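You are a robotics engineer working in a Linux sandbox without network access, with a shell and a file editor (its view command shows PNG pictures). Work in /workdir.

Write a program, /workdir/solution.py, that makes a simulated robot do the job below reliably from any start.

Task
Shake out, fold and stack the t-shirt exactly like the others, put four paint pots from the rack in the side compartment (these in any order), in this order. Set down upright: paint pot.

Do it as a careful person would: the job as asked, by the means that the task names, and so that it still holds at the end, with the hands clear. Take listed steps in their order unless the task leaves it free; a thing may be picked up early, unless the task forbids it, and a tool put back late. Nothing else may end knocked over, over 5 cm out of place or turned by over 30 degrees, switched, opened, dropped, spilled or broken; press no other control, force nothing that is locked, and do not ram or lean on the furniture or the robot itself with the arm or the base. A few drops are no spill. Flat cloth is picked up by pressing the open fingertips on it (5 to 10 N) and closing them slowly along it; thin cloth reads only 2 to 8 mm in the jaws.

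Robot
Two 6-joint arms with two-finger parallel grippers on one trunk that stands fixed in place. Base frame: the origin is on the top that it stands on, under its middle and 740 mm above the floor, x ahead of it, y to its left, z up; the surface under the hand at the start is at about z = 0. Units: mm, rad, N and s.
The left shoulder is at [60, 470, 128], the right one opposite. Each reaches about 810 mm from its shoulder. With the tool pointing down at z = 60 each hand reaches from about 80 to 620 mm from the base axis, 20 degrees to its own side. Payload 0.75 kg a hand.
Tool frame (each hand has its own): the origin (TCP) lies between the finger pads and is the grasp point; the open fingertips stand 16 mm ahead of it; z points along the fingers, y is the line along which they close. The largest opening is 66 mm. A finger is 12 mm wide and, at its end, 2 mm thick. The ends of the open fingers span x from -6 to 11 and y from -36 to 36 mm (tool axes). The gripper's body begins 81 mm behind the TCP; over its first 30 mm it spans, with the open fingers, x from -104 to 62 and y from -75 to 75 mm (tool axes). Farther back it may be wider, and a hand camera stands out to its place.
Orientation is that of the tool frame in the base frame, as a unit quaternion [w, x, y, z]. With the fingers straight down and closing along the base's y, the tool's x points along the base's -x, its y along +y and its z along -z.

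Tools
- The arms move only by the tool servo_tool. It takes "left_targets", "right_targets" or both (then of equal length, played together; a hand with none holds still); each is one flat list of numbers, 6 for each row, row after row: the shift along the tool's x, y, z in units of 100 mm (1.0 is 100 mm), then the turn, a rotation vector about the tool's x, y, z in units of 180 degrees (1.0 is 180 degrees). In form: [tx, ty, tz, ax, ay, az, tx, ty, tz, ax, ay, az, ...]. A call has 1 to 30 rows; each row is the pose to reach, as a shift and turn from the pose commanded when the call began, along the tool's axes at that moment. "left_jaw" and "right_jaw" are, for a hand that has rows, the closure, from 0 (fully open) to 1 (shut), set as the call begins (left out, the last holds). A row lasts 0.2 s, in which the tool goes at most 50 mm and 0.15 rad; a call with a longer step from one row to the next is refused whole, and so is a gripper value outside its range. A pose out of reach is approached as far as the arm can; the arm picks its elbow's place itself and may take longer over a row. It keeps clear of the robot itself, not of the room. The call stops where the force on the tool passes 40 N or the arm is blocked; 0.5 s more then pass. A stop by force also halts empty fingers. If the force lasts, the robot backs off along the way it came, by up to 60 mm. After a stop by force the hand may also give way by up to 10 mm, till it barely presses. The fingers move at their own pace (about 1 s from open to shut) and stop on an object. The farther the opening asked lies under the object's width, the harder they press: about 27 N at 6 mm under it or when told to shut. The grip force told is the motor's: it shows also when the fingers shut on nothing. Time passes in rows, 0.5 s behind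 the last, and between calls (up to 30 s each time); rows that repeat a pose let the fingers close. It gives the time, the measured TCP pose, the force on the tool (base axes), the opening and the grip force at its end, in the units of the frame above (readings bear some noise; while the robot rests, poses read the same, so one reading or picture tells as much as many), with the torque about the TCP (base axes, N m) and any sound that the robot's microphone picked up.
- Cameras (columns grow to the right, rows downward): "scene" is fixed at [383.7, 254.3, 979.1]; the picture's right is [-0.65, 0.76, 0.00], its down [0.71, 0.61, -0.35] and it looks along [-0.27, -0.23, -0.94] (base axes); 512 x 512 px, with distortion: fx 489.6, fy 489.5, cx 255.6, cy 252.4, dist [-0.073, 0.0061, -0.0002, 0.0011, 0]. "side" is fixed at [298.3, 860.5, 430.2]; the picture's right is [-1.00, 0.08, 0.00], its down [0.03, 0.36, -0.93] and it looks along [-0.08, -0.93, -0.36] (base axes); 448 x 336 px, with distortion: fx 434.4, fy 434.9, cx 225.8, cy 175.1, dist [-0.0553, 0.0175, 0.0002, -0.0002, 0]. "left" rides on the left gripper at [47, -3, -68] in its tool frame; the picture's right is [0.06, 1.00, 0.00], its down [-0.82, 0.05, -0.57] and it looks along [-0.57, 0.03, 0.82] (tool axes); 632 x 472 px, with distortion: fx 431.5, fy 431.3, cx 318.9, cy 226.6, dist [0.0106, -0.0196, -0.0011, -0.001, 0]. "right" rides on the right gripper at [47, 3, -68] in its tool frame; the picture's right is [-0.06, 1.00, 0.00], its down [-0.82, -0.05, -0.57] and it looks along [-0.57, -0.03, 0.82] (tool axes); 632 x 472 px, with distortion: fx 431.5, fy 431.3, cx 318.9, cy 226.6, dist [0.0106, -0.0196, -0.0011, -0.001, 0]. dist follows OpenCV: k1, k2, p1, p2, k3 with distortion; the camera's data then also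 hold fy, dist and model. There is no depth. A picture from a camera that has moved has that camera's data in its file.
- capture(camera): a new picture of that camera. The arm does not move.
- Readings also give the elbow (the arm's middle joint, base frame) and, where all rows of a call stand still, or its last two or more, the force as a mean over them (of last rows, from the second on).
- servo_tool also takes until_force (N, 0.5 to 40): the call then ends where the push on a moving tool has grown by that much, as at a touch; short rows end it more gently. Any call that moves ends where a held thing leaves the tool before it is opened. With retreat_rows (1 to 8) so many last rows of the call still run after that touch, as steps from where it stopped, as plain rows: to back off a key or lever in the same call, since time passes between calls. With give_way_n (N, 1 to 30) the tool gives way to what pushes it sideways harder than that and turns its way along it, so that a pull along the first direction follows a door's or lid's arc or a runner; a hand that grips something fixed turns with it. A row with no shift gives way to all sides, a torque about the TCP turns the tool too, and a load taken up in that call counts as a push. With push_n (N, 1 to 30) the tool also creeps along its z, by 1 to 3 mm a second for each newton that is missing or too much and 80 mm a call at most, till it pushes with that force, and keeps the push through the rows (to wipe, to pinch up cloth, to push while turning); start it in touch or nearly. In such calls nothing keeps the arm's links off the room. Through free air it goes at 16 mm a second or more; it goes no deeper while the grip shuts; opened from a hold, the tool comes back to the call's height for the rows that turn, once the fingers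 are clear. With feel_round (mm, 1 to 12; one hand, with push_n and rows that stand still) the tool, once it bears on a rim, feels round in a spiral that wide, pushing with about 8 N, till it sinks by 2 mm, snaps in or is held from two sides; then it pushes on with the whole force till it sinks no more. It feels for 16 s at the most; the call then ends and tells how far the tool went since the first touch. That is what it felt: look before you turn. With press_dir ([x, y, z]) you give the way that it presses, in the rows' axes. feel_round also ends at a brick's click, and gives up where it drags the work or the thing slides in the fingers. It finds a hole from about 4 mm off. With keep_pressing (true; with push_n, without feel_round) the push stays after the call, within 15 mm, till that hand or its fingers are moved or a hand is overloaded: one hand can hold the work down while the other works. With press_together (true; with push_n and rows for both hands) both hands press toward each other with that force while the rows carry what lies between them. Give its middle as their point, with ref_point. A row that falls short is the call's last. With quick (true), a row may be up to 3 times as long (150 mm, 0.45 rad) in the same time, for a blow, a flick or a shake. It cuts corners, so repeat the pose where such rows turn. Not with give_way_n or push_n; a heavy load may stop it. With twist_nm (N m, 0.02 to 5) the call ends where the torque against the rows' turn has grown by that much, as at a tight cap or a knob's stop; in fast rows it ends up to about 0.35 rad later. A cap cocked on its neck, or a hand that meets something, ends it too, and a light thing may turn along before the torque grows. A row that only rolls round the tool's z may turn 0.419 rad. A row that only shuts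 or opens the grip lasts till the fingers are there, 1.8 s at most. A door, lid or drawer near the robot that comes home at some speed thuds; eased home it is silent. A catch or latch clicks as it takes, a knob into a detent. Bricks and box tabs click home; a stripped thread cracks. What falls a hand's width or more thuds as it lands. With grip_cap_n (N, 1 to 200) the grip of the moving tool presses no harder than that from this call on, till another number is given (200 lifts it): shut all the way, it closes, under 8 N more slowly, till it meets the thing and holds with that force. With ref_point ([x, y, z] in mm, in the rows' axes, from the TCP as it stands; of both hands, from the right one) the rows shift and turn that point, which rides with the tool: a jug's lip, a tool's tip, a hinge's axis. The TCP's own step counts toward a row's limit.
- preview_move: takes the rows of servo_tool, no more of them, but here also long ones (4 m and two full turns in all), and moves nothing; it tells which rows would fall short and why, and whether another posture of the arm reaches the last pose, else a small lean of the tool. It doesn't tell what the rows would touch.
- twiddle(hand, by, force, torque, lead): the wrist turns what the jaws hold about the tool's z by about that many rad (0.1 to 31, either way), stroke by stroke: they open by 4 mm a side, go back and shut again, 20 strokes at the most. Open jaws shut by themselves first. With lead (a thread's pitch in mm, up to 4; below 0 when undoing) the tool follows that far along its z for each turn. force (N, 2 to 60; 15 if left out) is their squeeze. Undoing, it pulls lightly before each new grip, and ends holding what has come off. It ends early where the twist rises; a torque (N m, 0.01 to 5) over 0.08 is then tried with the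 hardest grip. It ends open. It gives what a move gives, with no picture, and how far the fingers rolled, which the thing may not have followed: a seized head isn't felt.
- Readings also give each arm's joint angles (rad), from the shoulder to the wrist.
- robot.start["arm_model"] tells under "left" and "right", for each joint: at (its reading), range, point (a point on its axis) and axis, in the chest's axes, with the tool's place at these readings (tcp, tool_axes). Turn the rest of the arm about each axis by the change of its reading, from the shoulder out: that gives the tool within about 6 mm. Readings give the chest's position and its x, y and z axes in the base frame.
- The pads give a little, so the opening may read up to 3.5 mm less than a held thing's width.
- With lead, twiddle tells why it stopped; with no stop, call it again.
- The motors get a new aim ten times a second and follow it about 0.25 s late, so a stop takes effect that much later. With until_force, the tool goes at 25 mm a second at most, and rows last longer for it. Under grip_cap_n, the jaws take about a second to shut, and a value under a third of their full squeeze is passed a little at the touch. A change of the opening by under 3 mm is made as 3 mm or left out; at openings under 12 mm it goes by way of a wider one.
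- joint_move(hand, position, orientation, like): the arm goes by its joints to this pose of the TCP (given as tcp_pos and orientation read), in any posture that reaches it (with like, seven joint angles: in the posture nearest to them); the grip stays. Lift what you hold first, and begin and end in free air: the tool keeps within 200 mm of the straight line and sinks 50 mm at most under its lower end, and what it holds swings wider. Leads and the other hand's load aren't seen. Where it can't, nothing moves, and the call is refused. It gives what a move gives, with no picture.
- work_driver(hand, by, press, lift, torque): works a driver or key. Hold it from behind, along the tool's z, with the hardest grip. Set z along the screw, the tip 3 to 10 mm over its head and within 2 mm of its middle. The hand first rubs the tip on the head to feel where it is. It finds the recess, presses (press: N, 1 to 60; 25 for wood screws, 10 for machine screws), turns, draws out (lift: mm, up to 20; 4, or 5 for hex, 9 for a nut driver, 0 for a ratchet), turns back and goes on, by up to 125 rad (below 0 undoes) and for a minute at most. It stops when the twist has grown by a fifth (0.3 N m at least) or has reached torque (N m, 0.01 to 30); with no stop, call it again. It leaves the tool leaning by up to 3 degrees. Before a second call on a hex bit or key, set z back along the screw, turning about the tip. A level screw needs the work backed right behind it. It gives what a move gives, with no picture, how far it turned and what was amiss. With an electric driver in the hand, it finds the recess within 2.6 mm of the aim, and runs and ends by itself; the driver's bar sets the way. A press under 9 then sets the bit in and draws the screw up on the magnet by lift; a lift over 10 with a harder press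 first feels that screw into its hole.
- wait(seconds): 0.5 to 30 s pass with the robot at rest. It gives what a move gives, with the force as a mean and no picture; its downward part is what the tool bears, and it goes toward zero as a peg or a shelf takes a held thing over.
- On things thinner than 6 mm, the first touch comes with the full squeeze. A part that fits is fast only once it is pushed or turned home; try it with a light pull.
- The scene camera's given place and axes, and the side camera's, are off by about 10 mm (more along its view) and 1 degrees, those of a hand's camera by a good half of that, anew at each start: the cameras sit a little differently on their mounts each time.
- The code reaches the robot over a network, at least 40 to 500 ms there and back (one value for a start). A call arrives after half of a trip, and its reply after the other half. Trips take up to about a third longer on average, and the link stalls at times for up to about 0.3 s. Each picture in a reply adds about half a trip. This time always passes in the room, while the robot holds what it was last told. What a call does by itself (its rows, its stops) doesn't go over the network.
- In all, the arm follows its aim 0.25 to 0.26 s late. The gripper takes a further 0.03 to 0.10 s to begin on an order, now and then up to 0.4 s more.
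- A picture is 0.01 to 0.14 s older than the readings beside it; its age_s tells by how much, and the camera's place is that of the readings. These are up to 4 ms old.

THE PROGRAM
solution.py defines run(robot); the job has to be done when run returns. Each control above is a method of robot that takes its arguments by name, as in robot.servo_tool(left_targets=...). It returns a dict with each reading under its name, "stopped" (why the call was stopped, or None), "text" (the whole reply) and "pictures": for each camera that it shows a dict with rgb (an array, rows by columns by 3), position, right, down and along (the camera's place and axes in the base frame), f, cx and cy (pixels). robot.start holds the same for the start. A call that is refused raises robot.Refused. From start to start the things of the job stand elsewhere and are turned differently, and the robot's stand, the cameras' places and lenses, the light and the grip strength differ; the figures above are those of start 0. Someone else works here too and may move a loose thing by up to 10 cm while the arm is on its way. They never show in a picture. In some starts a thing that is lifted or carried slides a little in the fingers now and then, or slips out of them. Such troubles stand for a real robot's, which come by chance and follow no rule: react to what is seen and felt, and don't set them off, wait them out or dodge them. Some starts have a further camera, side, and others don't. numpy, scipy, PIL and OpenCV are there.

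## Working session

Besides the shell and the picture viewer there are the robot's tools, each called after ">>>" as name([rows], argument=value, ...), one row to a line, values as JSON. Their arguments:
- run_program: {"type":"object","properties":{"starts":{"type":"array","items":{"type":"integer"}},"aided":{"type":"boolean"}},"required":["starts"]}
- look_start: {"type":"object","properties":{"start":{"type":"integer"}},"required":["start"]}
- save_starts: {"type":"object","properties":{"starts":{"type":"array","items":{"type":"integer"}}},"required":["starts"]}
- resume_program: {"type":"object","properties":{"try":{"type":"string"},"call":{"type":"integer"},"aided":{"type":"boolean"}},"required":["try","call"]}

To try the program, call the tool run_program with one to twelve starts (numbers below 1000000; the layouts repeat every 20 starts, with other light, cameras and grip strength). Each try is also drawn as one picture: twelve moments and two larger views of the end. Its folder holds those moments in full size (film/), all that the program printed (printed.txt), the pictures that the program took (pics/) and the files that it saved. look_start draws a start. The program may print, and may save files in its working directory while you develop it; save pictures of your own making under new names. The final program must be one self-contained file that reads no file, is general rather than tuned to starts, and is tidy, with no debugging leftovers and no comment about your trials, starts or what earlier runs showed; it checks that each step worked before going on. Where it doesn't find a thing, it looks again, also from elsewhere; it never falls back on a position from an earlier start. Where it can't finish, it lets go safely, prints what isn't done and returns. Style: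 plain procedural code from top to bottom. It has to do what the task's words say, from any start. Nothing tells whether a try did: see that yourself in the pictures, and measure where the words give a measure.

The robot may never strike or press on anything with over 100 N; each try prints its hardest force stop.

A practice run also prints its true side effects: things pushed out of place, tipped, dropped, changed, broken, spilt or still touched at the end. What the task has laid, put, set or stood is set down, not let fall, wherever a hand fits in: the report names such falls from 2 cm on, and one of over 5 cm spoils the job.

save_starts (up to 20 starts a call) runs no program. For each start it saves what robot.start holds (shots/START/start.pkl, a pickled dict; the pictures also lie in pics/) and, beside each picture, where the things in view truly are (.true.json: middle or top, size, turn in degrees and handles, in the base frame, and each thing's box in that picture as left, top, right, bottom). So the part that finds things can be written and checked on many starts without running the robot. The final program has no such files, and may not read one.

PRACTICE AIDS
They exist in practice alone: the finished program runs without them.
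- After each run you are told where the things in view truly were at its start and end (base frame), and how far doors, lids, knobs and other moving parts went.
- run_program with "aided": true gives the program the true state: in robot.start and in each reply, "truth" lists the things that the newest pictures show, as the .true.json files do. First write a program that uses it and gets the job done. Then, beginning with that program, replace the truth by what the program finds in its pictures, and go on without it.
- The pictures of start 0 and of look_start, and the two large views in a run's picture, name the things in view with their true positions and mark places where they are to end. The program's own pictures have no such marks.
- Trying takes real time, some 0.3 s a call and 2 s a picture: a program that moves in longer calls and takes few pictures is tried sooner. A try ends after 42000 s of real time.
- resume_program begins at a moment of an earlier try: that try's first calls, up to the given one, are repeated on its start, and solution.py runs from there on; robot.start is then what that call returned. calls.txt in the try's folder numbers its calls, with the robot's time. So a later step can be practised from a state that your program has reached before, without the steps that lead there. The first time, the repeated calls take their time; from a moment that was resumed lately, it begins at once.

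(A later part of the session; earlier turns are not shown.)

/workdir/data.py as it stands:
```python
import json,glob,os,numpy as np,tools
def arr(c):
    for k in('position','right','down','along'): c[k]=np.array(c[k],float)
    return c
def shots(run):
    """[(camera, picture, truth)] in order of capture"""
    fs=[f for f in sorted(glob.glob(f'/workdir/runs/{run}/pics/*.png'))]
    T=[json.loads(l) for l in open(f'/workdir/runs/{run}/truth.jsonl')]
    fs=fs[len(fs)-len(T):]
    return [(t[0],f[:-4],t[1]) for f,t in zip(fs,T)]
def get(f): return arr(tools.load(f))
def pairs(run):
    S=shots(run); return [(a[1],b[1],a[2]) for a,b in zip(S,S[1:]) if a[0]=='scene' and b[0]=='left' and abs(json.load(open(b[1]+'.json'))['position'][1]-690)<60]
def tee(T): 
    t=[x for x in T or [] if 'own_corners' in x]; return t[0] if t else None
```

```bash
cd /workdir && cat parts/d_box.py parts/i_pots.py; cat build.py dry.py o_dry.py mk.py ov.py zoom.py
```

```text
# ---------------------------------------------------------------- seeing the pile, the box and the pots

PILE_HALF, PILE_IN_BOX, PILE_TOP = np.array([107.5, 122.0]), np.array([47.0, 4.0]), 45.0
BOX_HALF, BOX_RIM, DIVIDER = np.array([171.0, 146.0]), 30.0, -79.5
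POT_RADIUS, POT_HEIGHT = 16.5, 48.0
LID_HUES = {"green": (128, 28), "blue": (228, 22), "yellow": (54, 12), "red": (0, 15)}
CORNERS = np.array([[1, 1], [1, -1], [-1, -1], [-1, 1]])


def find_pile(scene):
    """The pile's frame: its middle, heading from the collar toward the fold. None if it is hidden."""
    cloth = sample(scene, is_cloth(scene["rgb"]) * 1.0, at_height(GRID, 30.0), outside=0.0) > 0.5
    cloth &= GRID[..., 1] < 30
    cloth = largest(ndimage.binary_opening(ndimage.binary_closing(cloth, iterations=2), iterations=2))
    if area(cloth) < 25000:
        return None
    middle, size, angle = cv2.minAreaRect(GRID[cloth].astype(np.float32))
    if not all(195 < side < 290 for side in size):
        return None
    sides = traced(PILE_HALF * CORNERS)
    sides = sides[np.min(np.abs(sides) - PILE_HALF, axis=1) < -25]
    return refine(cloth, np.ones_like(cloth), sides, np.r_[middle, wrap(angle, 90)])


def rim_score(camera):
    """A function that tells how well a frame of the box lies on its bright rim and divider."""
    steps = np.linspace(-0.9, 0.9, 25)
    lines = [(np.c_[across + 0 * steps, BOX_HALF[1] * steps], [1, 0]) for across in (-BOX_HALF[0], DIVIDER, BOX_HALF[0])]
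    lines += [(np.c_[BOX_HALF[0] * steps, along + 0 * steps], [0, 1]) for along in (-BOX_HALF[1], BOX_HALF[1])]
    points = np.vstack([line for line, _ in lines])
    normals = np.repeat([normal for _, normal in lines], len(steps), axis=0)
    light = np.log(camera["rgb"].mean(2) + 10)

    def score(frame):
        before, on, after = (sample(camera, light, at_height(placed(frame, points + k * normals), BOX_RIM))
                             for k in (-4, 0, 4))
        return np.nan_to_num(np.clip(on - np.maximum(before, after), -0.05, 0.15)).mean()

    return score


def find_box(scene, pile):
    """The frame of the box round the pile; its side compartment lies at negative across."""
    def near_pile(x, y, angle):
        return np.r_[placed(np.r_[pile[:2] + [x, y], angle], -PILE_IN_BOX), angle]

    score, shifts = rim_score(scene), np.arange(-10, 11, 2)
    return max((near_pile(x, y, pile[2] + turn) for x in shifts for y in shifts for turn in np.arange(-8, 8.1, 0.75)),
               key=score)


def lid_mask(camera, colour):
    """The pixels that have this lid's colour, once the pale things in view are made grey."""
    rgb = camera["rgb"].astype(np.float32)
    pale = np.median(rgb[(rgb.min(2) > 0.7 * rgb.max(2)) & (rgb.max(2) > 80)], axis=0)
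    hue, saturation, value = np.moveaxis(cv2.cvtColor(rgb / pale, cv2.COLOR_RGB2HSV), -1, 0)
    middle, spread = LID_HUES[colour]
    return (np.abs(wrap(hue - middle)) < spread) & (saturation > 0.33) & (value > 0.25)


def find_pot(camera, colour, pile):
    """Where the pot with this lid stands, or None."""
    lid = sample(camera, lid_mask(camera, colour) * 1.0, at_height(GRID, POT_HEIGHT + 2), outside=0.0)
    distance = CELL * np.linalg.norm(np.indices((31, 31)) - 15, axis=0)
    disc, ring = distance < 14, (distance > 24) & (distance < 30)
    score = cv2.filter2D(lid, -1, disc / disc.sum() - 2 * ring / ring.sum())
    score[np.all(np.abs(local(pile, GRID)) < PILE_HALF, axis=-1) | (GRID[..., 0] > TABLE_EDGE)] = 0
    state['pot_score'] = score.max()  # DBG
    if score.max() < 0.85:
        return None
    best = GRID[np.unravel_index(np.argmax(score), score.shape)]
    return GRID[(lid > 0.5) & (np.linalg.norm(GRID - best, axis=-1) < 24)].mean(0)


def calibrate_hand(camera, tcp, turn):
    """A hand camera shifted so that it sees the ends of its wide open fingers where they are."""
    light = camera["rgb"].max(2)
    dark = ndimage.binary_opening(light < 0.33 * np.percentile(light, 80), iterations=2)
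    ends, pixels = [], []
    for side in (-1, 1):
        corners = tcp + np.array([[5, 34 * side, 16], [-4.5, 33 * side, 16]]) @ turn.T
        window = np.linalg.norm(np.indices(dark.shape)[::-1].T - project(camera, corners).mean(0), axis=-1).T < 110
        finger = np.argwhere(largest(dark & window))[:, ::-1]
        if len(finger) < 500:
            return None
        for corner, outward in zip(corners, ([-0.7 * side, -0.7], [-side, 0.05])):
            extent = finger @ outward
            ends.append(corner)
            pixels.append(finger[extent > extent.max() - 0.8].mean(0))

    def misfit(shift):
        return (project(corrected(camera, np.r_[shift, 0, 0, 0]), np.array(ends)) - pixels).ravel()

    shift = least_squares(misfit, np.zeros(3)).x
    state["hand_fix"] = (np.round(turn.T @ shift, 1), np.round(misfit(shift)))  # DBG
    return turn.T @ shift if np.abs(misfit(shift)).max() < 12 and np.linalg.norm(shift) < 25 else None


def measure_lid(camera, colour, expected):
    """The middle of a lid's top, from its outline in a close picture. None if it is not near the expected place."""
    parts, _ = ndimage.label(ndimage.binary_opening(lid_mask(camera, colour), iterations=3))
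    blobs = [np.argwhere(parts == k)[:, ::-1] for k in 1 + np.flatnonzero(np.bincount(parts.ravel())[1:] > 2500)]
    if not blobs:
        return None
    blob = min(blobs, key=lambda blob: np.linalg.norm(blob.mean(0) - project(camera, expected)))
    outward = np.array([toward(angle) for angle in range(0, 181, 15)])
    circle = at_height(POT_RADIUS * np.array([toward(angle) for angle in range(0, 360, 5)]), 0.0)

    def misfit(middle):
        return (project(camera, middle + circle) @ outward.T).max(0) - (blob @ outward.T).max(0) - 0.5

    middle = least_squares(misfit, expected).x
    state["lid_fit"] = (np.round(middle - expected, 1), np.round(np.abs(misfit(middle)).max(), 1))  # DBG
    return middle if np.abs(misfit(middle)).max() < 6 and np.linalg.norm(middle - expected) < 35 else None


# ---------------------------------------------------------------- the pots

COMPARTMENT, COMPARTMENT_HALF = np.array([-127.0, 0]), np.array([42.0, 144])
SLOTS = (46, -4, -54, -104, 100)
OUTLOOKS = ((170, -40, 300, 90, 0), (380, 10, 300, 60, 0))
BOX_FLOOR, GRASP_DEPTH, CARRY_HEIGHT = 4.0, 14.0, 108.0


def in_compartment(box, spot):
    return np.all(np.abs(local(box, spot) - COMPARTMENT) < COMPARTMENT_HALF - 8)


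def hand_view():
    """The right hand's picture, with the camera placed by the wide open fingers that it sees."""
    camera = look("right")
    if "hand_shift" not in state:
        shift = calibrate_hand(camera, tcp("right"), tool_axes("right"))
        log('   hand', state.get('hand_fix'))  # DBG
        if shift is None:
            return camera
        state["hand_shift"] = shift
    return corrected(camera, np.r_[tool_axes("right") @ state["hand_shift"], 0, 0, 0])


def settle(place, step=25):
    """Moves the right hand's TCP to a place by its readings, which trail the command."""
    go({"right": [state["goal"]["right"][:3] + place - tcp("right")]}, step=step)


def pick_pot(colour, spot, others):
    """Centres the right hand on a pot's lid by its camera and grips the pot."""
    def clearance(yaw):
        fingers = spot + np.outer([-42, 42], toward(yaw + 90))
        return min([40.0] + [np.linalg.norm(fingers - other, axis=1).min() for other in others])

    yaw = max((90, 45, 0, 135), key=clearance)
    go({"right": [(*spot, 190, yaw), (*spot, 94, yaw)]}, jaws={"right": 66})
    lid = measure_lid(hand_view(), colour, np.r_[spot, POT_HEIGHT + 5])
    log('   lid', colour, state.get('lid_fit'))  # DBG
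    if lid is None:
        raise Setback(f"the {colour} pot is not where it was")
    settle(lid + [0, 0, 26])
    for depth in (GRASP_DEPTH, GRASP_DEPTH, GRASP_DEPTH, None):
        lid = measure_lid(hand_view(), colour, lid)
        if lid is None:
            raise Setback(f"the {colour} pot is not where it was")
        miss = lid - [0, 0, GRASP_DEPTH] - tcp("right")
        log('   lid', state.get('lid_fit'), 'miss', miss)  # DBG
        if depth is None or np.all(np.abs(miss) < [3, 3, 6]):
            break
        settle(lid - [0, 0, GRASP_DEPTH])
    grip({"right": 0}, grip_cap_n=18)
    if not 25 < opening("right") < 38:
        raise Setback(f"the {colour} pot was not gripped")
    return POT_HEIGHT - (lid[2] - tcp("right")[2])


def place_pot(box, slot, height):
    """Carries the held pot, whose foot is this far below the TCP, round the pile to a slot and sets it down."""
    spot, entry = placed(box, [[COMPARTMENT[0], slot], [COMPARTMENT[0], -185]])
    x, y, z = state["goal"]["right"][:3]
    clear = np.array([x, y]) + 4 * toward(azimuth("right", (x, y)))
    go({"right": [(*clear, z + 20), (*clear, CARRY_HEIGHT), (*entry, CARRY_HEIGHT, 45), (*spot, CARRY_HEIGHT, box[2]),
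                  (*spot, BOX_RIM + height + 8)]})
    if opening("right") < 25:
        raise Setback("the pot slipped from the fingers")
    score, across = rim_score(hand_view()), axes(box[2])[0]
    shift = max(range(-20, 21), key=lambda shift: score(box + np.r_[shift * across, 0]))
    log('   walls', shift, round(score(box + np.r_[shift * across, 0]), 3))  # DBG
    place = np.r_[spot + shift * across, BOX_FLOOR + height]
    settle(place + [0, 0, 20])
    press({"right": place})
    grip({"right": 48})
    go({"right": [(*state["goal"]["right"][:2], 150)]})


def survey_pots(pile):
    """Where each pot stands; those that the scene camera misses are sought with the hand's camera."""
    park()
    scene = look("scene")
    pots = {colour: find_pot(scene, colour, pile) for colour in LID_HUES}
    for outlook in OUTLOOKS:
        if any(spot is None for spot in pots.values()):
            go({"right": [outlook]})
            camera = look("right")
            pots = {colour: find_pot(camera, colour, pile) if spot is None else spot for colour, spot in pots.items()}
    log('POTS', pots)  # DBG
    return {colour: spot for colour, spot in pots.items() if spot is not None}


def move_pots(box, pile):
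    """Puts the pots in the side compartment; returns the colours of those that are not there."""
    filled_slots = {}
    for _ in range(10):
        pots = survey_pots(pile)
        stowed = {colour: local(box, spot)[1] for colour, spot in pots.items() if in_compartment(box, spot)}
        waiting = [colour for colour in pots if colour not in stowed]
        taken = [*stowed.values(), *(slot for colour, slot in filled_slots.items() if colour not in pots)]
        free = [slot for slot in SLOTS if all(abs(slot - other) > 34 for other in taken)]
        if not waiting or not free:
            break
        colour = max(waiting, key=lambda colour: pots[colour][1])
        try:
            place_pot(box, free[0], pick_pot(colour, pots[colour], [pots[other] for other in pots if other != colour]))
            filled_slots[colour] = free[0]
        except Setback as setback:
            log('SETBACK', setback)  # DBG
            grip({"right": 60})
            go({"right": [(*state["goal"]["right"][:2], 190)]})
    return [colour for colour in LID_HUES if colour not in stowed]


"""python build.py [override.py | --final]: parts -> main.py and solution.py"""
import glob,sys,re
src=''.join(open(f).read() for f in sorted(glob.glob('/workdir/parts/*.py'))).rstrip()+'\n'
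open('/workdir/main.py','w').write(src)
if sys.argv[1:]==['--final']:
    src=''.join(l for l in src.splitlines(True) if not l.rstrip().endswith('# DBG'))
elif sys.argv[1:]: src+='\n\n'+open(sys.argv[1]).read()
open('/workdir/solution.py','w').write(src)
"""kinematic dry run: python dry.py RUN CAPINDEX  (fixed truth/pictures from that capture)"""
import sys,os,json,pickle,shutil,numpy as np
from scipy.spatial.transform import Rotation as Rot
sys.path.insert(0,'/workdir'); import tools
run,call=sys.argv[1],sys.argv[2]; s=int(run.split('start')[1].split('_')[0])
def arr(c):
    for k in('position','right','down','along'): c[k]=np.array(c[k])
    return c
class R:
    class Refused(Exception): pass
    def __init__(m):
        m.st=pickle.load(open(f'/workdir/shots/{s}/start.pkl','rb')); m.start=dict(m.st); m.pose={}; m.t=1.
        for h in('left','right'):
            q=m.st[h+'_orientation']; m.pose[h]=(np.array(m.st[h+'_tcp_pos']),Rot.from_quat([*q[1:],q[0]]).as_matrix())
        import glob; fs=sorted(glob.glob(f'/workdir/runs/{run}/pics/*.png'))[4:]
        k=[i for i,f in enumerate(fs) if os.path.basename(f).startswith(call)][0]
        m.truth=json.loads(open(f'/workdir/runs/{run}/truth.jsonl').readlines()[k])[1]
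        m.pics={c:arr(tools.load([f for f in fs[k:]+fs if f.endswith(c+'.png')][0][:-4])) for c in('scene','left')}
        m.start['truth']=m.truth; m.start['clock']=1.; m.w={'left':66,'right':66}
    def reply(m):
        r={k:v for k,v in m.st.items() if k not in('pictures','arm_model')}; r.update(clock=m.t,stopped=None,text='',truth=m.truth,pictures={})
        for h,(p,M) in m.pose.items():
            r[h+'_tcp_pos']=list(np.r_[p[:2],max(p[2]-10,18)]); r[h+'_orientation']=list(np.roll(Rot.from_matrix(M).as_quat(),1)); r[h+'_contact_force']=[0,0,max(0,28-p[2])*1.5]; r[h+'_gripper_width']=max(3.5,m.w[h])
        return r
    def servo_tool(m,**a):
        for h in m.pose:
            if h+'_targets' in a:
                rows=np.reshape(a[h+'_targets'],(-1,6)); assert len(rows)<=30; k=3 if a.get('quick') else 1
                P=np.vstack([[0,0,0],rows[:,:3]*100]); Q=Rot.from_rotvec(np.vstack([[0,0,0],rows[:,3:]*np.pi]))
                assert np.linalg.norm(np.diff(P,axis=0),axis=1).max()<=50*k and (Q[:-1].inv()*Q[1:]).magnitude().max()<=.15*k
                p,M=m.pose[h]; m.pose[h]=(p+M@P[-1],M@Q[-1].as_matrix())
                if h+'_jaw' in a: m.w[h]=66*(1-a[h+'_jaw'])
        m.t+=.2*len(rows)+.8; return m.reply()
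    def joint_move(m,hand,position,orientation,like=None):
        m.pose[hand]=(np.array(position),Rot.from_quat(np.roll(orientation,-1)).as_matrix()); m.t+=3; return m.reply()
    def wait(m,seconds): m.t+=seconds; return m.reply()
    def capture(m,camera): r=m.reply(); r['pictures']={camera:m.pics.get(camera,m.pics['left'])}; return r
d=f'/tmp/{sys.argv[3] if len(sys.argv)>3 else 0}_start{s}'; shutil.rmtree(d,ignore_errors=True); os.makedirs(d); os.chdir(d)
r=R(); r.start['clock']=0; import solution; solution.run(r); print('robot time',r.t); print(''.join(l for l in open('log.txt') if not l.startswith('#') and 'press' not in l)[-3000:])
def run(robot):
    prepare(robot); state["wall"]=40; n=[0]; sv=survey
    def once():
        n[0]+=1
        if n[0]>1: raise Setback('enough')
        return sv()
    globals()['survey']=once
    try: spread_shirt()
    except Setback as e: log(e)
    globals()['survey']=sv
    mask,known,_=survey(); name,fit,frame=recognise(mask,known)
    if name=='flat':
        fold_side(mask,frame,-1); stack_shirt(frame,np.array([375.,-200,3])); stack_shirt(np.array([250.,92,74]),np.array([385.,-210,-6]))
        pinch({'right':(365,-180,0,0)}); recover()
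"""python mk.py RUNDIR W spec... ; spec = picture number prefix, or zN = close-up of the survey at call N"""
import sys,glob,cv2,numpy as np; from tools import tile,save; import ov,main as M; from data import tee
run=sys.argv[1]; ims=[]; H=int(__import__('os').environ.get('H',340))
for a in sys.argv[3:]:
    if a[0]=='z':
        MM=630/H; X,Y=np.meshgrid(np.arange(590,-40,-MM),np.arange(640,0,-MM),indexing='ij'); P=M.at_height(np.stack([X,Y],-1),4.)
        x=[v for v in ov.surveys(run) if v[0]==int(a[1:])][0]; im=np.uint8(np.clip(ov.merged(run,x[1],x[2],P)*1.35,0,255)); t=tee(x[3])
        for p in (t['own_corners']+[t['neck']] if t else []): cv2.putText(im,f'.{int(p[2])}',(int((640-p[1])/MM)-2,int((590-p[0])/MM)+1),0,.4,(255,255,0),1)
    else:
        f=glob.glob(f'runs/{run}/pics/{int(a):03d}_*.png')[0]; im=cv2.imread(f)[:,:,::-1]
        if 'scene' in f and __import__('os').environ.get('PILE'): im=im[180:440,0:300]
        im=cv2.resize(im,(im.shape[1]*H//im.shape[0],H),interpolation=cv2.INTER_AREA if im.shape[0]>H else cv2.INTER_CUBIC)
    im=np.ascontiguousarray(im); cv2.putText(im,a,(2,12),0,.45,(255,0,0),1); ims.append(im)
save('v/a.png',tile(ims,int(sys.argv[2])))
"""python ov.py RUN starts... : one tile per survey (scene + left cam merged)"""
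import sys,re,json,numpy as np,cv2,os
from data import *; from tools import tile,save; import main as M
MM=3.6; X,Y=np.meshgrid(640-MM*np.arange(200),720-MM*np.arange(205),indexing='ij'); P=M.at_height(np.stack([X,Y],-1),4.)
def px(p): return (int((720-p[1])/MM),int((640-p[0])/MM))
def warp(c,P=P):
    uv=M.project(c,P).astype(np.float32); h,w=c['rgb'].shape[:2]
    return cv2.remap(c['rgb'],uv[...,0],uv[...,1],cv2.INTER_LINEAR),(uv[...,0]>0)&(uv[...,0]<w-1)&(uv[...,1]>0)&(uv[...,1]<h-1)
def surveys(run):
    S=shots(run); N=[json.loads(l)[2] for l in open(f'runs/{run}/truth.jsonl')]
    return [(n,a[1],b[1],a[2]) for n,a,b in zip(N,S,S[1:]) if a[0]=='scene' and b[0]=='left']
def merged(run,a,b,P=P):
    sc=M.corrected(get(a),np.load(f'runs/{run}/fix.npy')); lf=get(b)
    view=M.from_above(sc,M.classify(sc)); known=M.ndimage.binary_erosion(M.ndimage.binary_closing(view!=0),iterations=2)
    lf=M.register(lf,M.classify(lf),M.rim_of(M.silhouette(view),known))
    A,ok=warp(sc,P); B,_=warp(lf,P); return np.ascontiguousarray(np.where(ok[...,None],A,B))
if __name__=='__main__':
    ims=[]; W=int(os.environ.get('W',9))
    for s in sys.argv[2:]:
        run=f'{sys.argv[1]}_start{s}'; L=open(f'runs/{run}/log.txt').read().split('\n'); row=[]
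        for n,a,b,T in surveys(run)[1:]:
            im=merged(run,a,b); t=tee(T)
            if t:
                for k,p in zip('HhsSN',t['own_corners']+[t['neck']]): cv2.putText(im,k,tuple(np.add(px(p),(-4,4))),0,.4,(255,255,0),1)
            i=[k for k,l in enumerate(L) if l.startswith(f'#{n+1} cap')][0]; txt=' '.join(l for l in L[i+1:i+3] if not l.startswith('#') and 'fits' not in l)
            m=re.match(r'ROUND (.*?) (\d\.\d+)',txt); lab=(m.group(1).replace('by the sleeves','D').replace('by sleeve +1','C').replace('by sleeve -1','B')+' '+m.group(2)) if m else txt.strip()[:9]
            cv2.putText(im,f'{s} #{n} {lab}',(2,196),0,.42,(255,0,0),1); row.append(im)
        ims+=row+[0*row[0]]*(-len(row)%W)
    save(os.environ.get('O','v/a.png'),tile(ims,W))
"""python zoom.py RUN s:n s:n ..."""
import ov,sys,os,numpy as np,cv2,main as M; from tools import tile,save; from data import tee
MM=float(os.environ.get('MM',1.7)); X,Y=np.meshgrid(np.arange(590,-40,-MM),np.arange(620,0,-MM),indexing='ij'); P=M.at_height(np.stack([X,Y],-1),4.); ims=[]
for a in sys.argv[2:]:
    s,n=a.split(':'); run=f'{sys.argv[1]}_start{s}'; x=[v for v in ov.surveys(run) if v[0]==int(n)][0]
    im=ov.merged(run,x[1],x[2],P); im=np.uint8(np.clip(im*1.35,0,255)); t=tee(x[3])
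    if t:
        for p in t['own_corners']+[t['neck']]: cv2.putText(im,f'.{int(p[2])}',(int((620-p[1])/MM)-2,int((590-p[0])/MM)+1),0,.4,(255,255,0),1)
    cv2.putText(im,a,(2,im.shape[0]-4),0,.5,(255,0,0),1); ims.append(im)
save(os.environ.get('O','v/a.png'),tile(ims,int(os.environ.get('W',4))))
```

```bash
cd /workdir && ls sim && cat sim/cloth.py sim/lay2.py sim/opt2.py
```

```text
cloth.py
ev.py
ev2.py
lay1.py
lay2.py
opt.pkl
opt.py
opt2.py
"""own explicit mass-spring cloth, batched; mm and s"""
import numpy as np, cv2, scipy.sparse as sp
from scipy.spatial import Delaunay
HALF=np.array([[172,455],[176,175],[214,175],[269,83],[57,-13],[30,0]],float)
OUT=np.vstack([HALF,HALF[::-1]*[-1,1]])
def mesh(h=18,seed=0):
    B=[]
    for a,b in zip(OUT,np.roll(OUT,-1,0)):
        n=max(1,round(np.linalg.norm(b-a)/h)); B+=[a+(b-a)*k/n for k in range(n)]
    c=OUT.astype(np.float32); rng=np.random.default_rng(seed)
    I=[(x+h/2*(j%2),y) for j,y in enumerate(np.arange(-20,470,h*.866)) for x in np.arange(-16*h,16*h,h)]
    I=[p for p in np.array(I)+rng.normal(0,.06*h,(len(I),2)) if cv2.pointPolygonTest(c,(float(p[0]),float(p[1])),True)>.6*h]
    P=np.vstack([B,I]); T=Delaunay(P).simplices
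    ar=lambda T:((P[T[:,1]]-P[T[:,0]])[:,0]*(P[T[:,2]]-P[T[:,0]])[:,1]-(P[T[:,1]]-P[T[:,0]])[:,1]*(P[T[:,2]]-P[T[:,0]])[:,0])/2
    T=np.array([t for t in T if cv2.pointPolygonTest(c,tuple(map(float,P[t].mean(0))),True)>1]); A=ar(T); T[A<0]=T[A<0][:,::-1]; A=abs(A)
    E={}
    for k,t in enumerate(T):
        for i in range(3): E.setdefault(tuple(sorted((t[i],t[(i+1)%3]))),[]).append((t[(i+2)%3],A[k]))
    n=len(P); ed=np.array(list(E)); D=sp.coo_matrix((np.tile([1.,-1],len(ed)),(np.repeat(np.arange(len(ed)),2),ed.ravel())),(len(ed),n)).tocsr()
    cot=lambda u,v:u@v/abs(u[0]*v[1]-u[1]*v[0]); Q=sp.lil_matrix((n,n))
    for (i,j),o in E.items():
        if len(o)==2:
            (k,a),(l,b)=o; e0=P[j]-P[i]; e1=P[k]-P[i]; e2=P[l]-P[i]; e3=P[k]-P[j]; e4=P[l]-P[j]
            c1,c2,c3,c4=cot(e0,e1),cot(e0,e2),cot(-e0,e3),cot(-e0,e4); K=np.array([c3+c4,c1+c2,-c1-c3,-c2-c4])
            Q[np.ix_([i,j,k,l],[i,j,k,l])]+=np.outer(K,K)/(a+b)
    m=np.zeros(n); np.add.at(m,T.ravel(),np.repeat(A/3,3)); m=np.maximum(m,.55*m.max())
    return P,T,D.astype(np.float32),Q.tocsr().astype(np.float32),m.astype(np.float32)
class Cloth:
    def __init__(s,nb,h=18,seed=0,lb=10.,mu=.6,drag=1.5,c=22000.,soft=.05,dt=4e-4):
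        s.P,s.T,s.D,s.Q,s.m=mesh(h,seed); s.Dt=s.D.T.tocsr(); s.n=len(s.P); s.nb=nb; s.dt=dt
        f=lambda v:(np.zeros(nb)+v).astype(np.float32)
        s.l0=np.linalg.norm(s.D@s.P,axis=1).astype(np.float32)[:,None]; s.B=f(lb)**3*9810; s.mu=f(mu); s.drag=f(drag); s.k=np.float32(c*c); s.soft=f(soft)
        s.X=np.zeros((s.n,3,nb),np.float32); s.V=s.X.copy(); s.im=(dt/s.m)[:,None,None]; s.pins=[]; s.floor=None
    def near(s,p): return int(np.argmin(np.linalg.norm(s.P-p,axis=1)))
    def step(s,targets):
        n,nb=s.n,s.nb; X,V=s.X,s.V
        Xf=X.reshape(n,-1); e=(s.D@Xf).reshape(-1,3,nb); L=np.sqrt(np.einsum('ijk,ijk->ik',e,e)); g=1-s.l0/L
        g=np.maximum(g,g*s.soft)*s.k; e*=g[:,None]
        F=(s.Dt@e.reshape(len(e),-1)).reshape(n,3,nb); F+=(s.Q@Xf).reshape(n,3,nb)*s.B
        F*=s.im; V-=F; V[:,2]-=9810*s.dt
        s.t=getattr(s,'t',0)+1
        if s.t%5==0:
            V*=1-5*s.dt*s.drag; V-=(s.Q@V.reshape(n,-1)).reshape(n,3,nb)*(s.im*5*6e4)
        low=0 if s.floor is None else s.floor(X)
        push=np.maximum((low-X[:,2])/s.dt-V[:,2],0); V[:,2]+=push
        keep=np.maximum(0,1-s.mu*push/(np.sqrt(V[:,0]**2+V[:,1]**2)+1e-6)); V[:,0]*=keep; V[:,1]*=keep
        b=np.arange(nb)
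        for idx,t in zip(s.pins,targets):
            if t is not None: V[idx,:,b]=(t-X[idx,:,b])/s.dt
        X+=V*s.dt
    def run(s,paths,T):
        """paths: per pin array (steps, nb, 3) spread over T"""
        N=int(T/s.dt)
        for i in range(N):
            ts=[]
            for p in paths:
                if p is None: ts.append(None); continue
                u=(i+1)/N*(len(p)-1); k=min(int(u),len(p)-2); ts.append(p[k]+(p[k+1]-p[k])*np.float32(u-k))
            s.step(ts)
            if i%100==0: X=s.X; s.box=np.maximum(getattr(s,'box',0),np.where((X[:,0]>100)&(X[:,0]<535),np.minimum(55-X[:,1],42-X[:,2]),0).max(0))
    def score(s):
        out=[]
        for b in range(s.nb):
            Y=s.X[:,:2,b].astype(float); core=1.*((s.P[:,0]<90)|(s.P[:,1]>200)); w=core
            for _ in range(4):
                mp,my=w@s.P/w.sum(),w@Y/w.sum(); U,_,Vt=np.linalg.svd(((s.P-mp).T*w)@(Y-my)); R=U@Vt; d=np.linalg.norm((s.P-mp)@R+my-Y,axis=1); w=core/(1+(d/8)**2)
            P=s.P; out.append([d[(P[:,0]<0)&(P[:,1]>300)].max(),d[(P[:,0]<70)&(P[:,0]>-130)&(P[:,1]<80)].max(),d[P[:,0]<-170][P[P[:,0]<-170,1]<200].max(),np.sqrt(core@(d*d)/core.sum()),*(my-mp@R),np.degrees(np.arctan2(R[1,1],R[1,0])),s.box[b]])
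        return np.array(out)
    def draw(s,b,mm=3.,label=''):
        X=s.X[:,:,b]; im=np.full((int(680/mm),int(700/mm),3),210,np.uint8); px=lambda p:np.int32(np.stack([(680-p[...,1])/mm,(620-p[...,0])/mm],-1)*8)
        cv2.circle(im,tuple(map(int,px(np.array([60,470.]))//8)),int(102/mm),(70,70,70),-1); cv2.line(im,(0,int(60/mm)),(999,int(60/mm)),(150,100,0)); cv2.line(im,(int(630/mm),0),(int(630/mm),999),(150,100,0))
        tr=X[s.T]; N=np.cross(tr[:,1]-tr[:,0],tr[:,2]-tr[:,0]); N/=np.linalg.norm(N,axis=1)[:,None]+1e-9; up=np.sign(np.median(N[:,2]))
        for k in np.argsort(tr[:,:,2].mean(1)+1.5*(N[:,2]*up<0)):
            l=.45+.55*abs(N[k]@[.45,.35,.82]); cv2.fillConvexPoly(im,px(tr[k]),tuple(l*np.array((30,190,180) if N[k,2]*up>0 else (230,90,60))),shift=3)
        cv2.putText(im,label,(2,12),0,.38,(0,0,0),1); return im
import os; os.environ['OMP_NUM_THREADS']='1'; os.environ['OPENBLAS_NUM_THREADS']='1'
from lay1 import *
from multiprocessing import Pool
def hands(st,span):
    x,y,z,hd,tilt=st; S=np.array([x,y,z]); return S,S+span*np.r_[np.cos(np.radians(tilt))*tw(hd),-np.sin(np.radians(tilt))]
def evaluate(job):
    """job: list of (stations, dict), seed, T"""
    cases,seed,T=job; nb=len(cases); rng=np.random.default_rng(seed)
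    c=Cloth(nb,seed=seed%7,lb=rng.uniform(*eval(os.environ.get("LB","11,17")),nb),c=float(os.environ.get("C",22000)),soft=.02,mu=rng.uniform(.4,.9,nb),drag=rng.uniform(.7,2.5,nb))
    c.pins=[np.array([c.near(np.array(o.get('S',[256,90]))+rng.normal(0,5,2)) for _,o in cases]),np.array([c.near(np.array(o.get("H",[160,443]))+rng.normal(0,5,2)) for _,o in cases])]
    paths=[]
    for b,(sts,o) in enumerate(cases):
        span=np.linalg.norm(c.P[c.pins[0][b]]-c.P[c.pins[1][b]])+o.get('span',-5)+rng.normal(0,4); sts=np.array(sts,float); sts[:-1,4]+=rng.normal(0,2)
        fine=np.array([np.interp(np.linspace(0,len(sts)-1,61),np.arange(len(sts)),sts[:,k]) for k in range(5)]).T
        p=np.array([hands(s,span) for s in fine]); p[:,:,2]=np.maximum(p[:,:,2],20)
        d=np.r_[0,np.cumsum(np.linalg.norm(np.diff(p,axis=0),axis=2).max(1))]; u=np.minimum(1,np.arange(41)/40*T*o.get('v',210)/d[-1]) 
        q=np.array([[np.interp(u*d[-1],d,p[:,h,k]) for k in range(3)] for h in range(2)]).transpose(2,0,1)
        q=np.concatenate([q,q[-1:],q[-1:]]); 
        for _ in range(1): q[1:-1]=(q[:-2]+2*q[1:-1]+q[2:])/4
        paths.append(q)
    p=np.float32(paths).transpose(2,1,0,3); hang(c,p[0,0],p[1,0],rng)
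    c.run([p[0,:1].repeat(2,0),p[1,:1].repeat(2,0)],1.3); c.run(list(p),T*1.05); c.run([None,None],.3)
    return c.score(),[c.draw(b) for b in range(nb)]
def many(cases,reps,T=4.,seed=0):
    al=[c for c in cases for _ in range(reps)]; jobs=[(al[i:i+24],seed+i,T) for i in range(0,len(al),24)]
    with Pool(2) as p: r=p.map(evaluate,jobs)
    return np.vstack([a for a,_ in r]).reshape(len(cases),reps,-1),[i for _,b in r for i in b]
def show(names,sc):
    for n,s in zip(names,sc): print(n,'hem',np.int32(np.sort(s[:,0])),'collar',np.int32(np.sort(s[:,1])),'slv',np.int32(np.sort(s[:,2])[-3:]),'at',np.int32(np.median(s[:,4:],0)))
if __name__=='__main__':
    cases=[];names=[]; E=np.array([30,240.])
    for tilt in (0,8,15,24):
        for hd in (57,70,83):
            for dirn in (-32,-16):
                st=E+540*tw(dirn); cases.append(([(*st,530,hd,tilt),(*(E+100*tw(dirn)),120,hd*.2+57.5*.8+tilt*.7,tilt*.9),(*E,26,57.5,0)],{})); names.append(f'tilt{tilt} hd{hd} dir{dirn}')
    sc,ims=many(cases,6); show(names,sc); save('../v/a.png',tile(ims[::6],8))
from opt import *
m=np.array([470,40,465,66,0, 385,135,370,64,4, 215,190,235,71,6, 72,228,69, 12.]); sd=np.array([25,25,20,8,3, 30,20,35,7,3, 30,20,35,6,3, 8,8,2, 6.])
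def case(p): return [p[0:5],p[5:10],p[10:15],(*p[15:17],22,p[17],0)],{'span':p[18],'S':[198,60],'H':[157,443]}
def limits(p):
    bad=0
    for st in case(p)[0]:
        S,H=hands(st,385); bad+=max(0,np.linalg.norm(S+[0,0,21]-[60,-470,128])-765)+max(0,np.linalg.norm(S[:2]-[60,-470])-725)+max(0,170-np.linalg.norm(H[:2]-[60,470]))+max(0,np.linalg.norm(H+[0,0,21]-[60,470,128])-765)
    return bad+4*max(0,p[18]-16)
def cost(s): return np.minimum(s[...,0],50)+np.minimum(s[...,1],50)+.4*np.minimum(s[...,2],70)+3*np.minimum(s[...,3],15)+.25*abs(s[...,4]-245)+.4*abs(s[...,5]-118)+1.5*abs(s[...,6]-76)+s[...,7]
if __name__=='__main__':
    rng=np.random.default_rng(1); C=np.diag(sd**2)
    for g in range(24):
        P=rng.multivariate_normal(m,C,400); L=np.array([limits(p) for p in P]); P=P[np.argsort(L,kind='stable')[:96]]
        sc,ims=many([case(p) for p in P],1,T=3.7,seed=1000*g); J=cost(sc[:,0])+np.array([limits(p) for p in P]); o=np.argsort(J)[:36]; w=np.log(36.5)-np.log(np.arange(1,37)); w/=w.sum()
        d=P[o]-m; m=m+w@d; C=.8*C+.17*(d.T*w)@d+.03*np.diag(sd**2)*.5
        if g%3==2: print(g,round(np.mean(J),1),'bad',(sc[:,0,:3]>[20,20,35]).mean(0)*100,'box',round((sc[:,0,7]>5).mean()*100),m,flush=True)
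    sc,ims=many([case(m)],48,T=3.7); s=sc[0]; print((s[:,:3]>[20,20,35]).sum(0),np.median(s,0)); save('../v/a.png',tile(ims[:24],8))
```

View /workdir/start0/pics/000_scene.png

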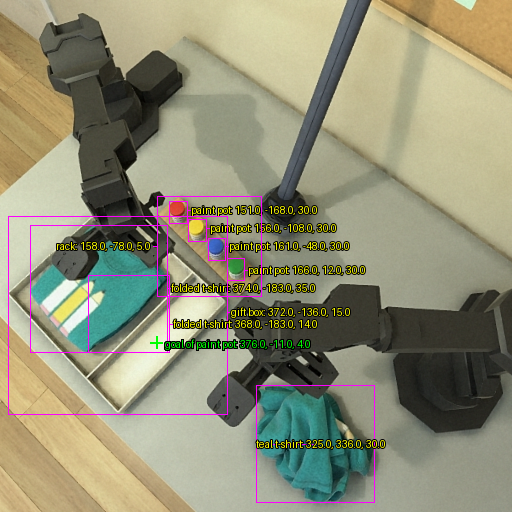

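```bash
cd /workdir && W=9 python ov.py 011 0 1 2 3 4 5 && O=v/b.png W=9 python ov.py 011 6 7 8 9 10 11
```

```text
(no output)
```

View /workdir/v/a.png

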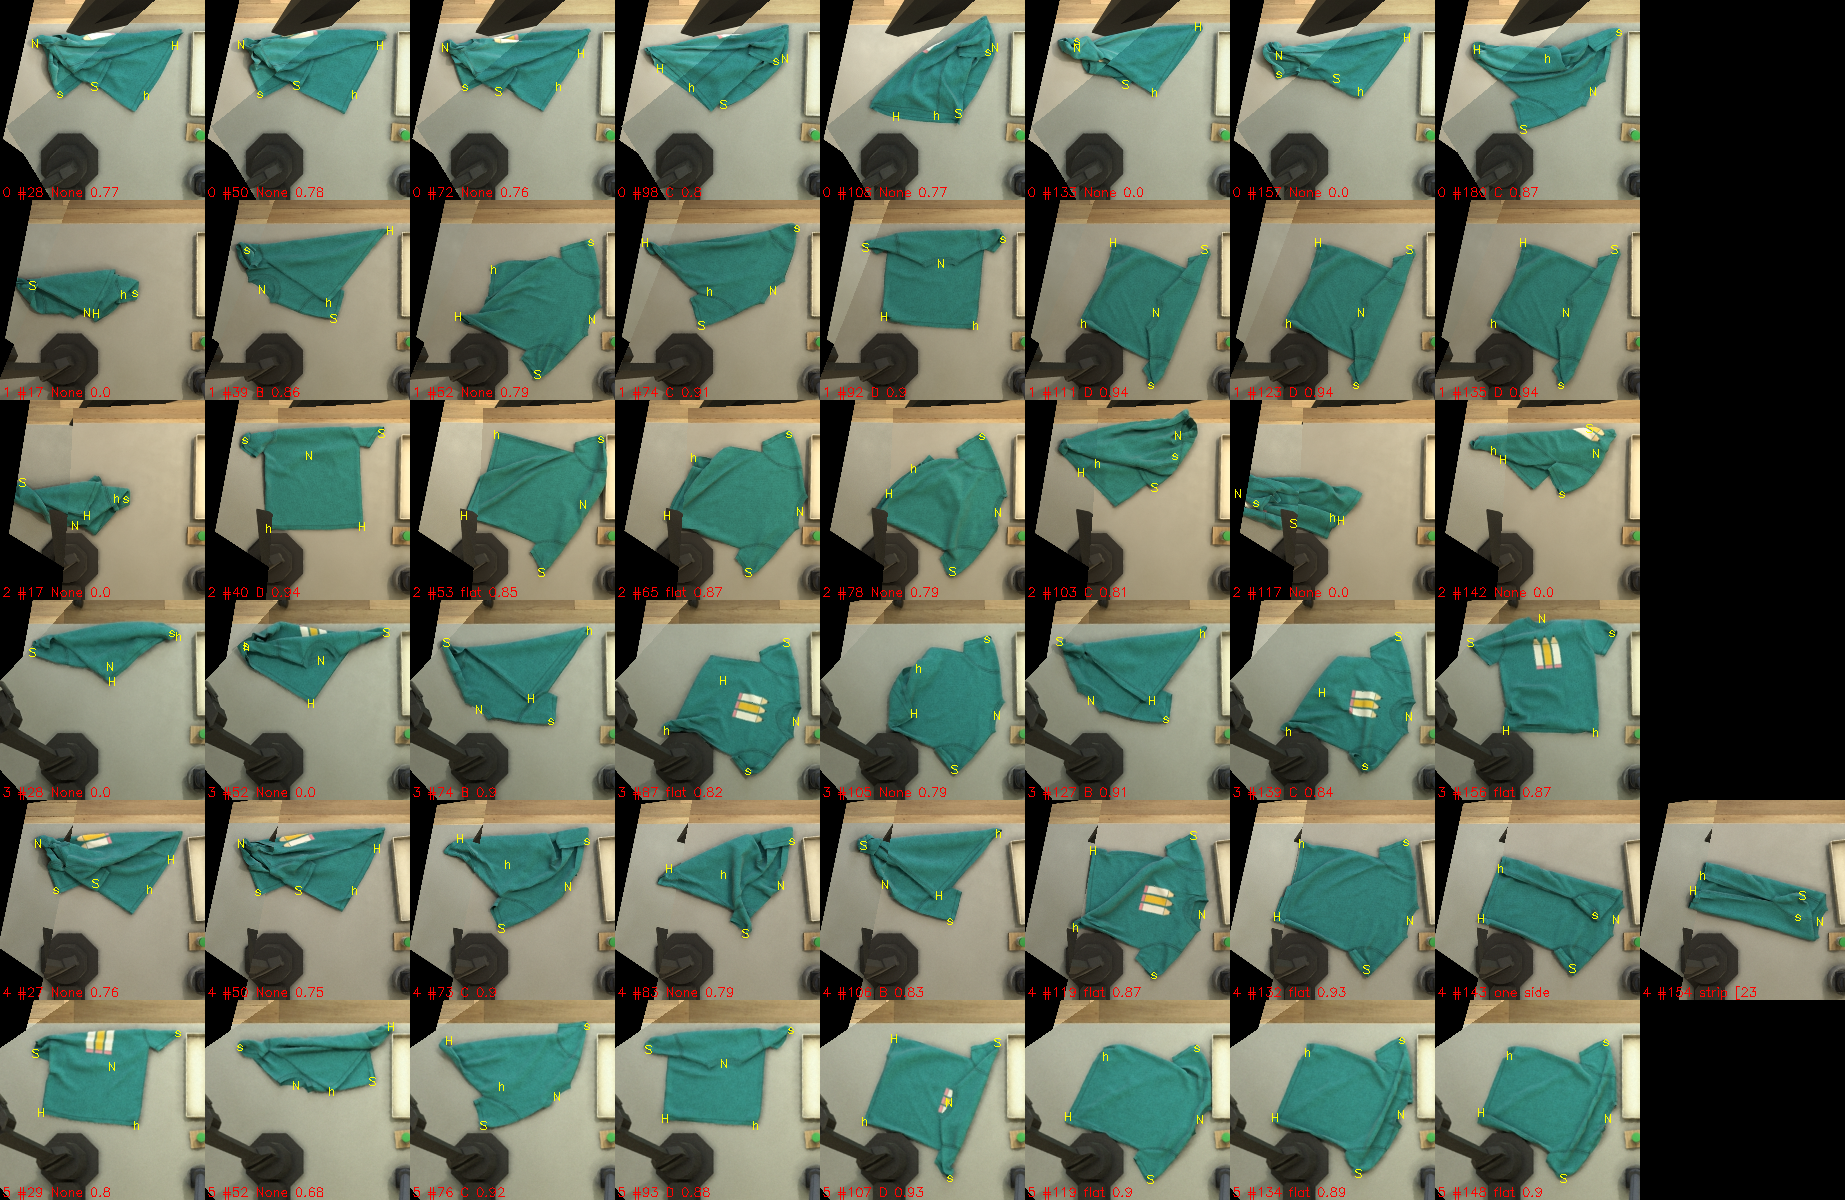

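View /workdir/v/b.png

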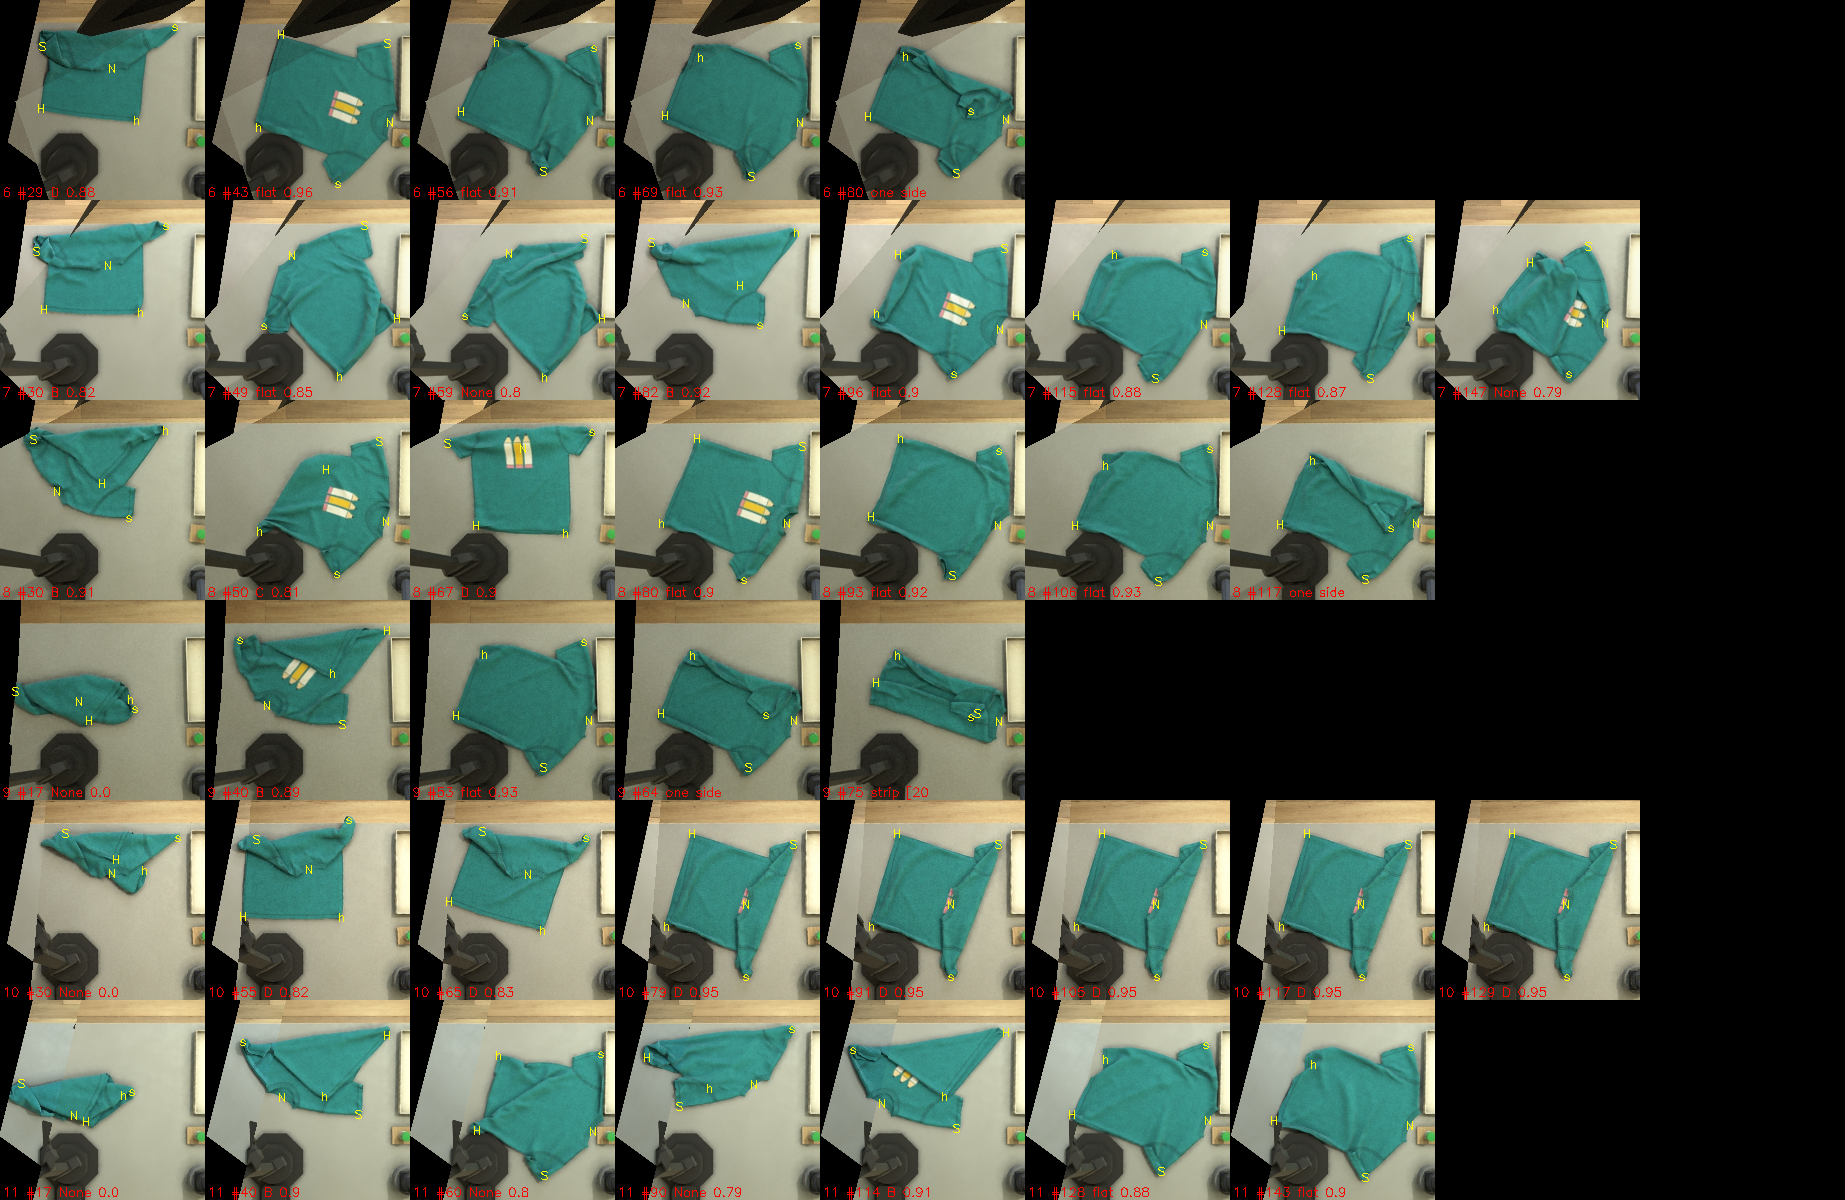

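```bash
cd /workdir && ls runs | tr '\n' ' '; ls runs/008*; ls runs/008*/pics | tr '\n' ' ' | head -c 3000
```

```text
002_start3 003_start0 003_start1 003_start2 003_start4 004_start0 004_start12 004_start15 004_start3 004_start4 004_start8 005_start0 005_start1 005_start10 005_start11 005_start12 005_start15 005_start2 005_start3 005_start4 005_start5 005_start7 005_start8 006_start11 006_start3 007_start0 007_start1 007_start10 007_start11 007_start2 007_start3 007_start4 007_start5 007_start6 007_start7 007_start8 007_start9 008_start0 009_start0 010_start20 010_start21 010_start22 010_start23 010_start24 010_start25 010_start26 010_start27 011_start0 011_start1 011_start10 011_start11 011_start2 011_start3 011_start4 011_start5 011_start6 011_start7 011_start8 011_start9 012_start6 013_start6 arm.jsonl
calls.txt
film
film.png
fix.npy
log.txt
pics
printed.txt
solution.py
text.txt
truth.jsonl
093_left.json 093_left.png 096_scene.json 096_scene.png 102_scene.json 102_scene.png 104_scene.json 104_scene.png 105_left.json 105_left.png 106_side.json 106_side.png 111_scene.json 111_scene.png 112_left.json 112_left.png 118_scene.json 118_scene.png 120_scene.json 120_scene.png 121_left.json 121_left.png 122_side.json 122_side.png 127_scene.json 127_scene.png 128_left.json 128_left.png 129_scene.json 129_scene.png 134_side.json 134_side.png 135_scene.json 135_scene.png 137_side.json 137_side.png 139_side.json 139_side.png 140_scene.json 140_scene.png 142_side.json 142_side.png 143_scene.json 143_scene.png 145_side.json 145_side.png 146_scene.json 146_scene.png 150_scene.json 150_scene.png 151_left.json 151_left.png 152_side.json 152_side.png 
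```

```bash
cd /workdir && H=400 python mk.py 008_start0 4 127 134 135 137 139 140 142 143 145 146 150 152
```

```text
(no output)
```

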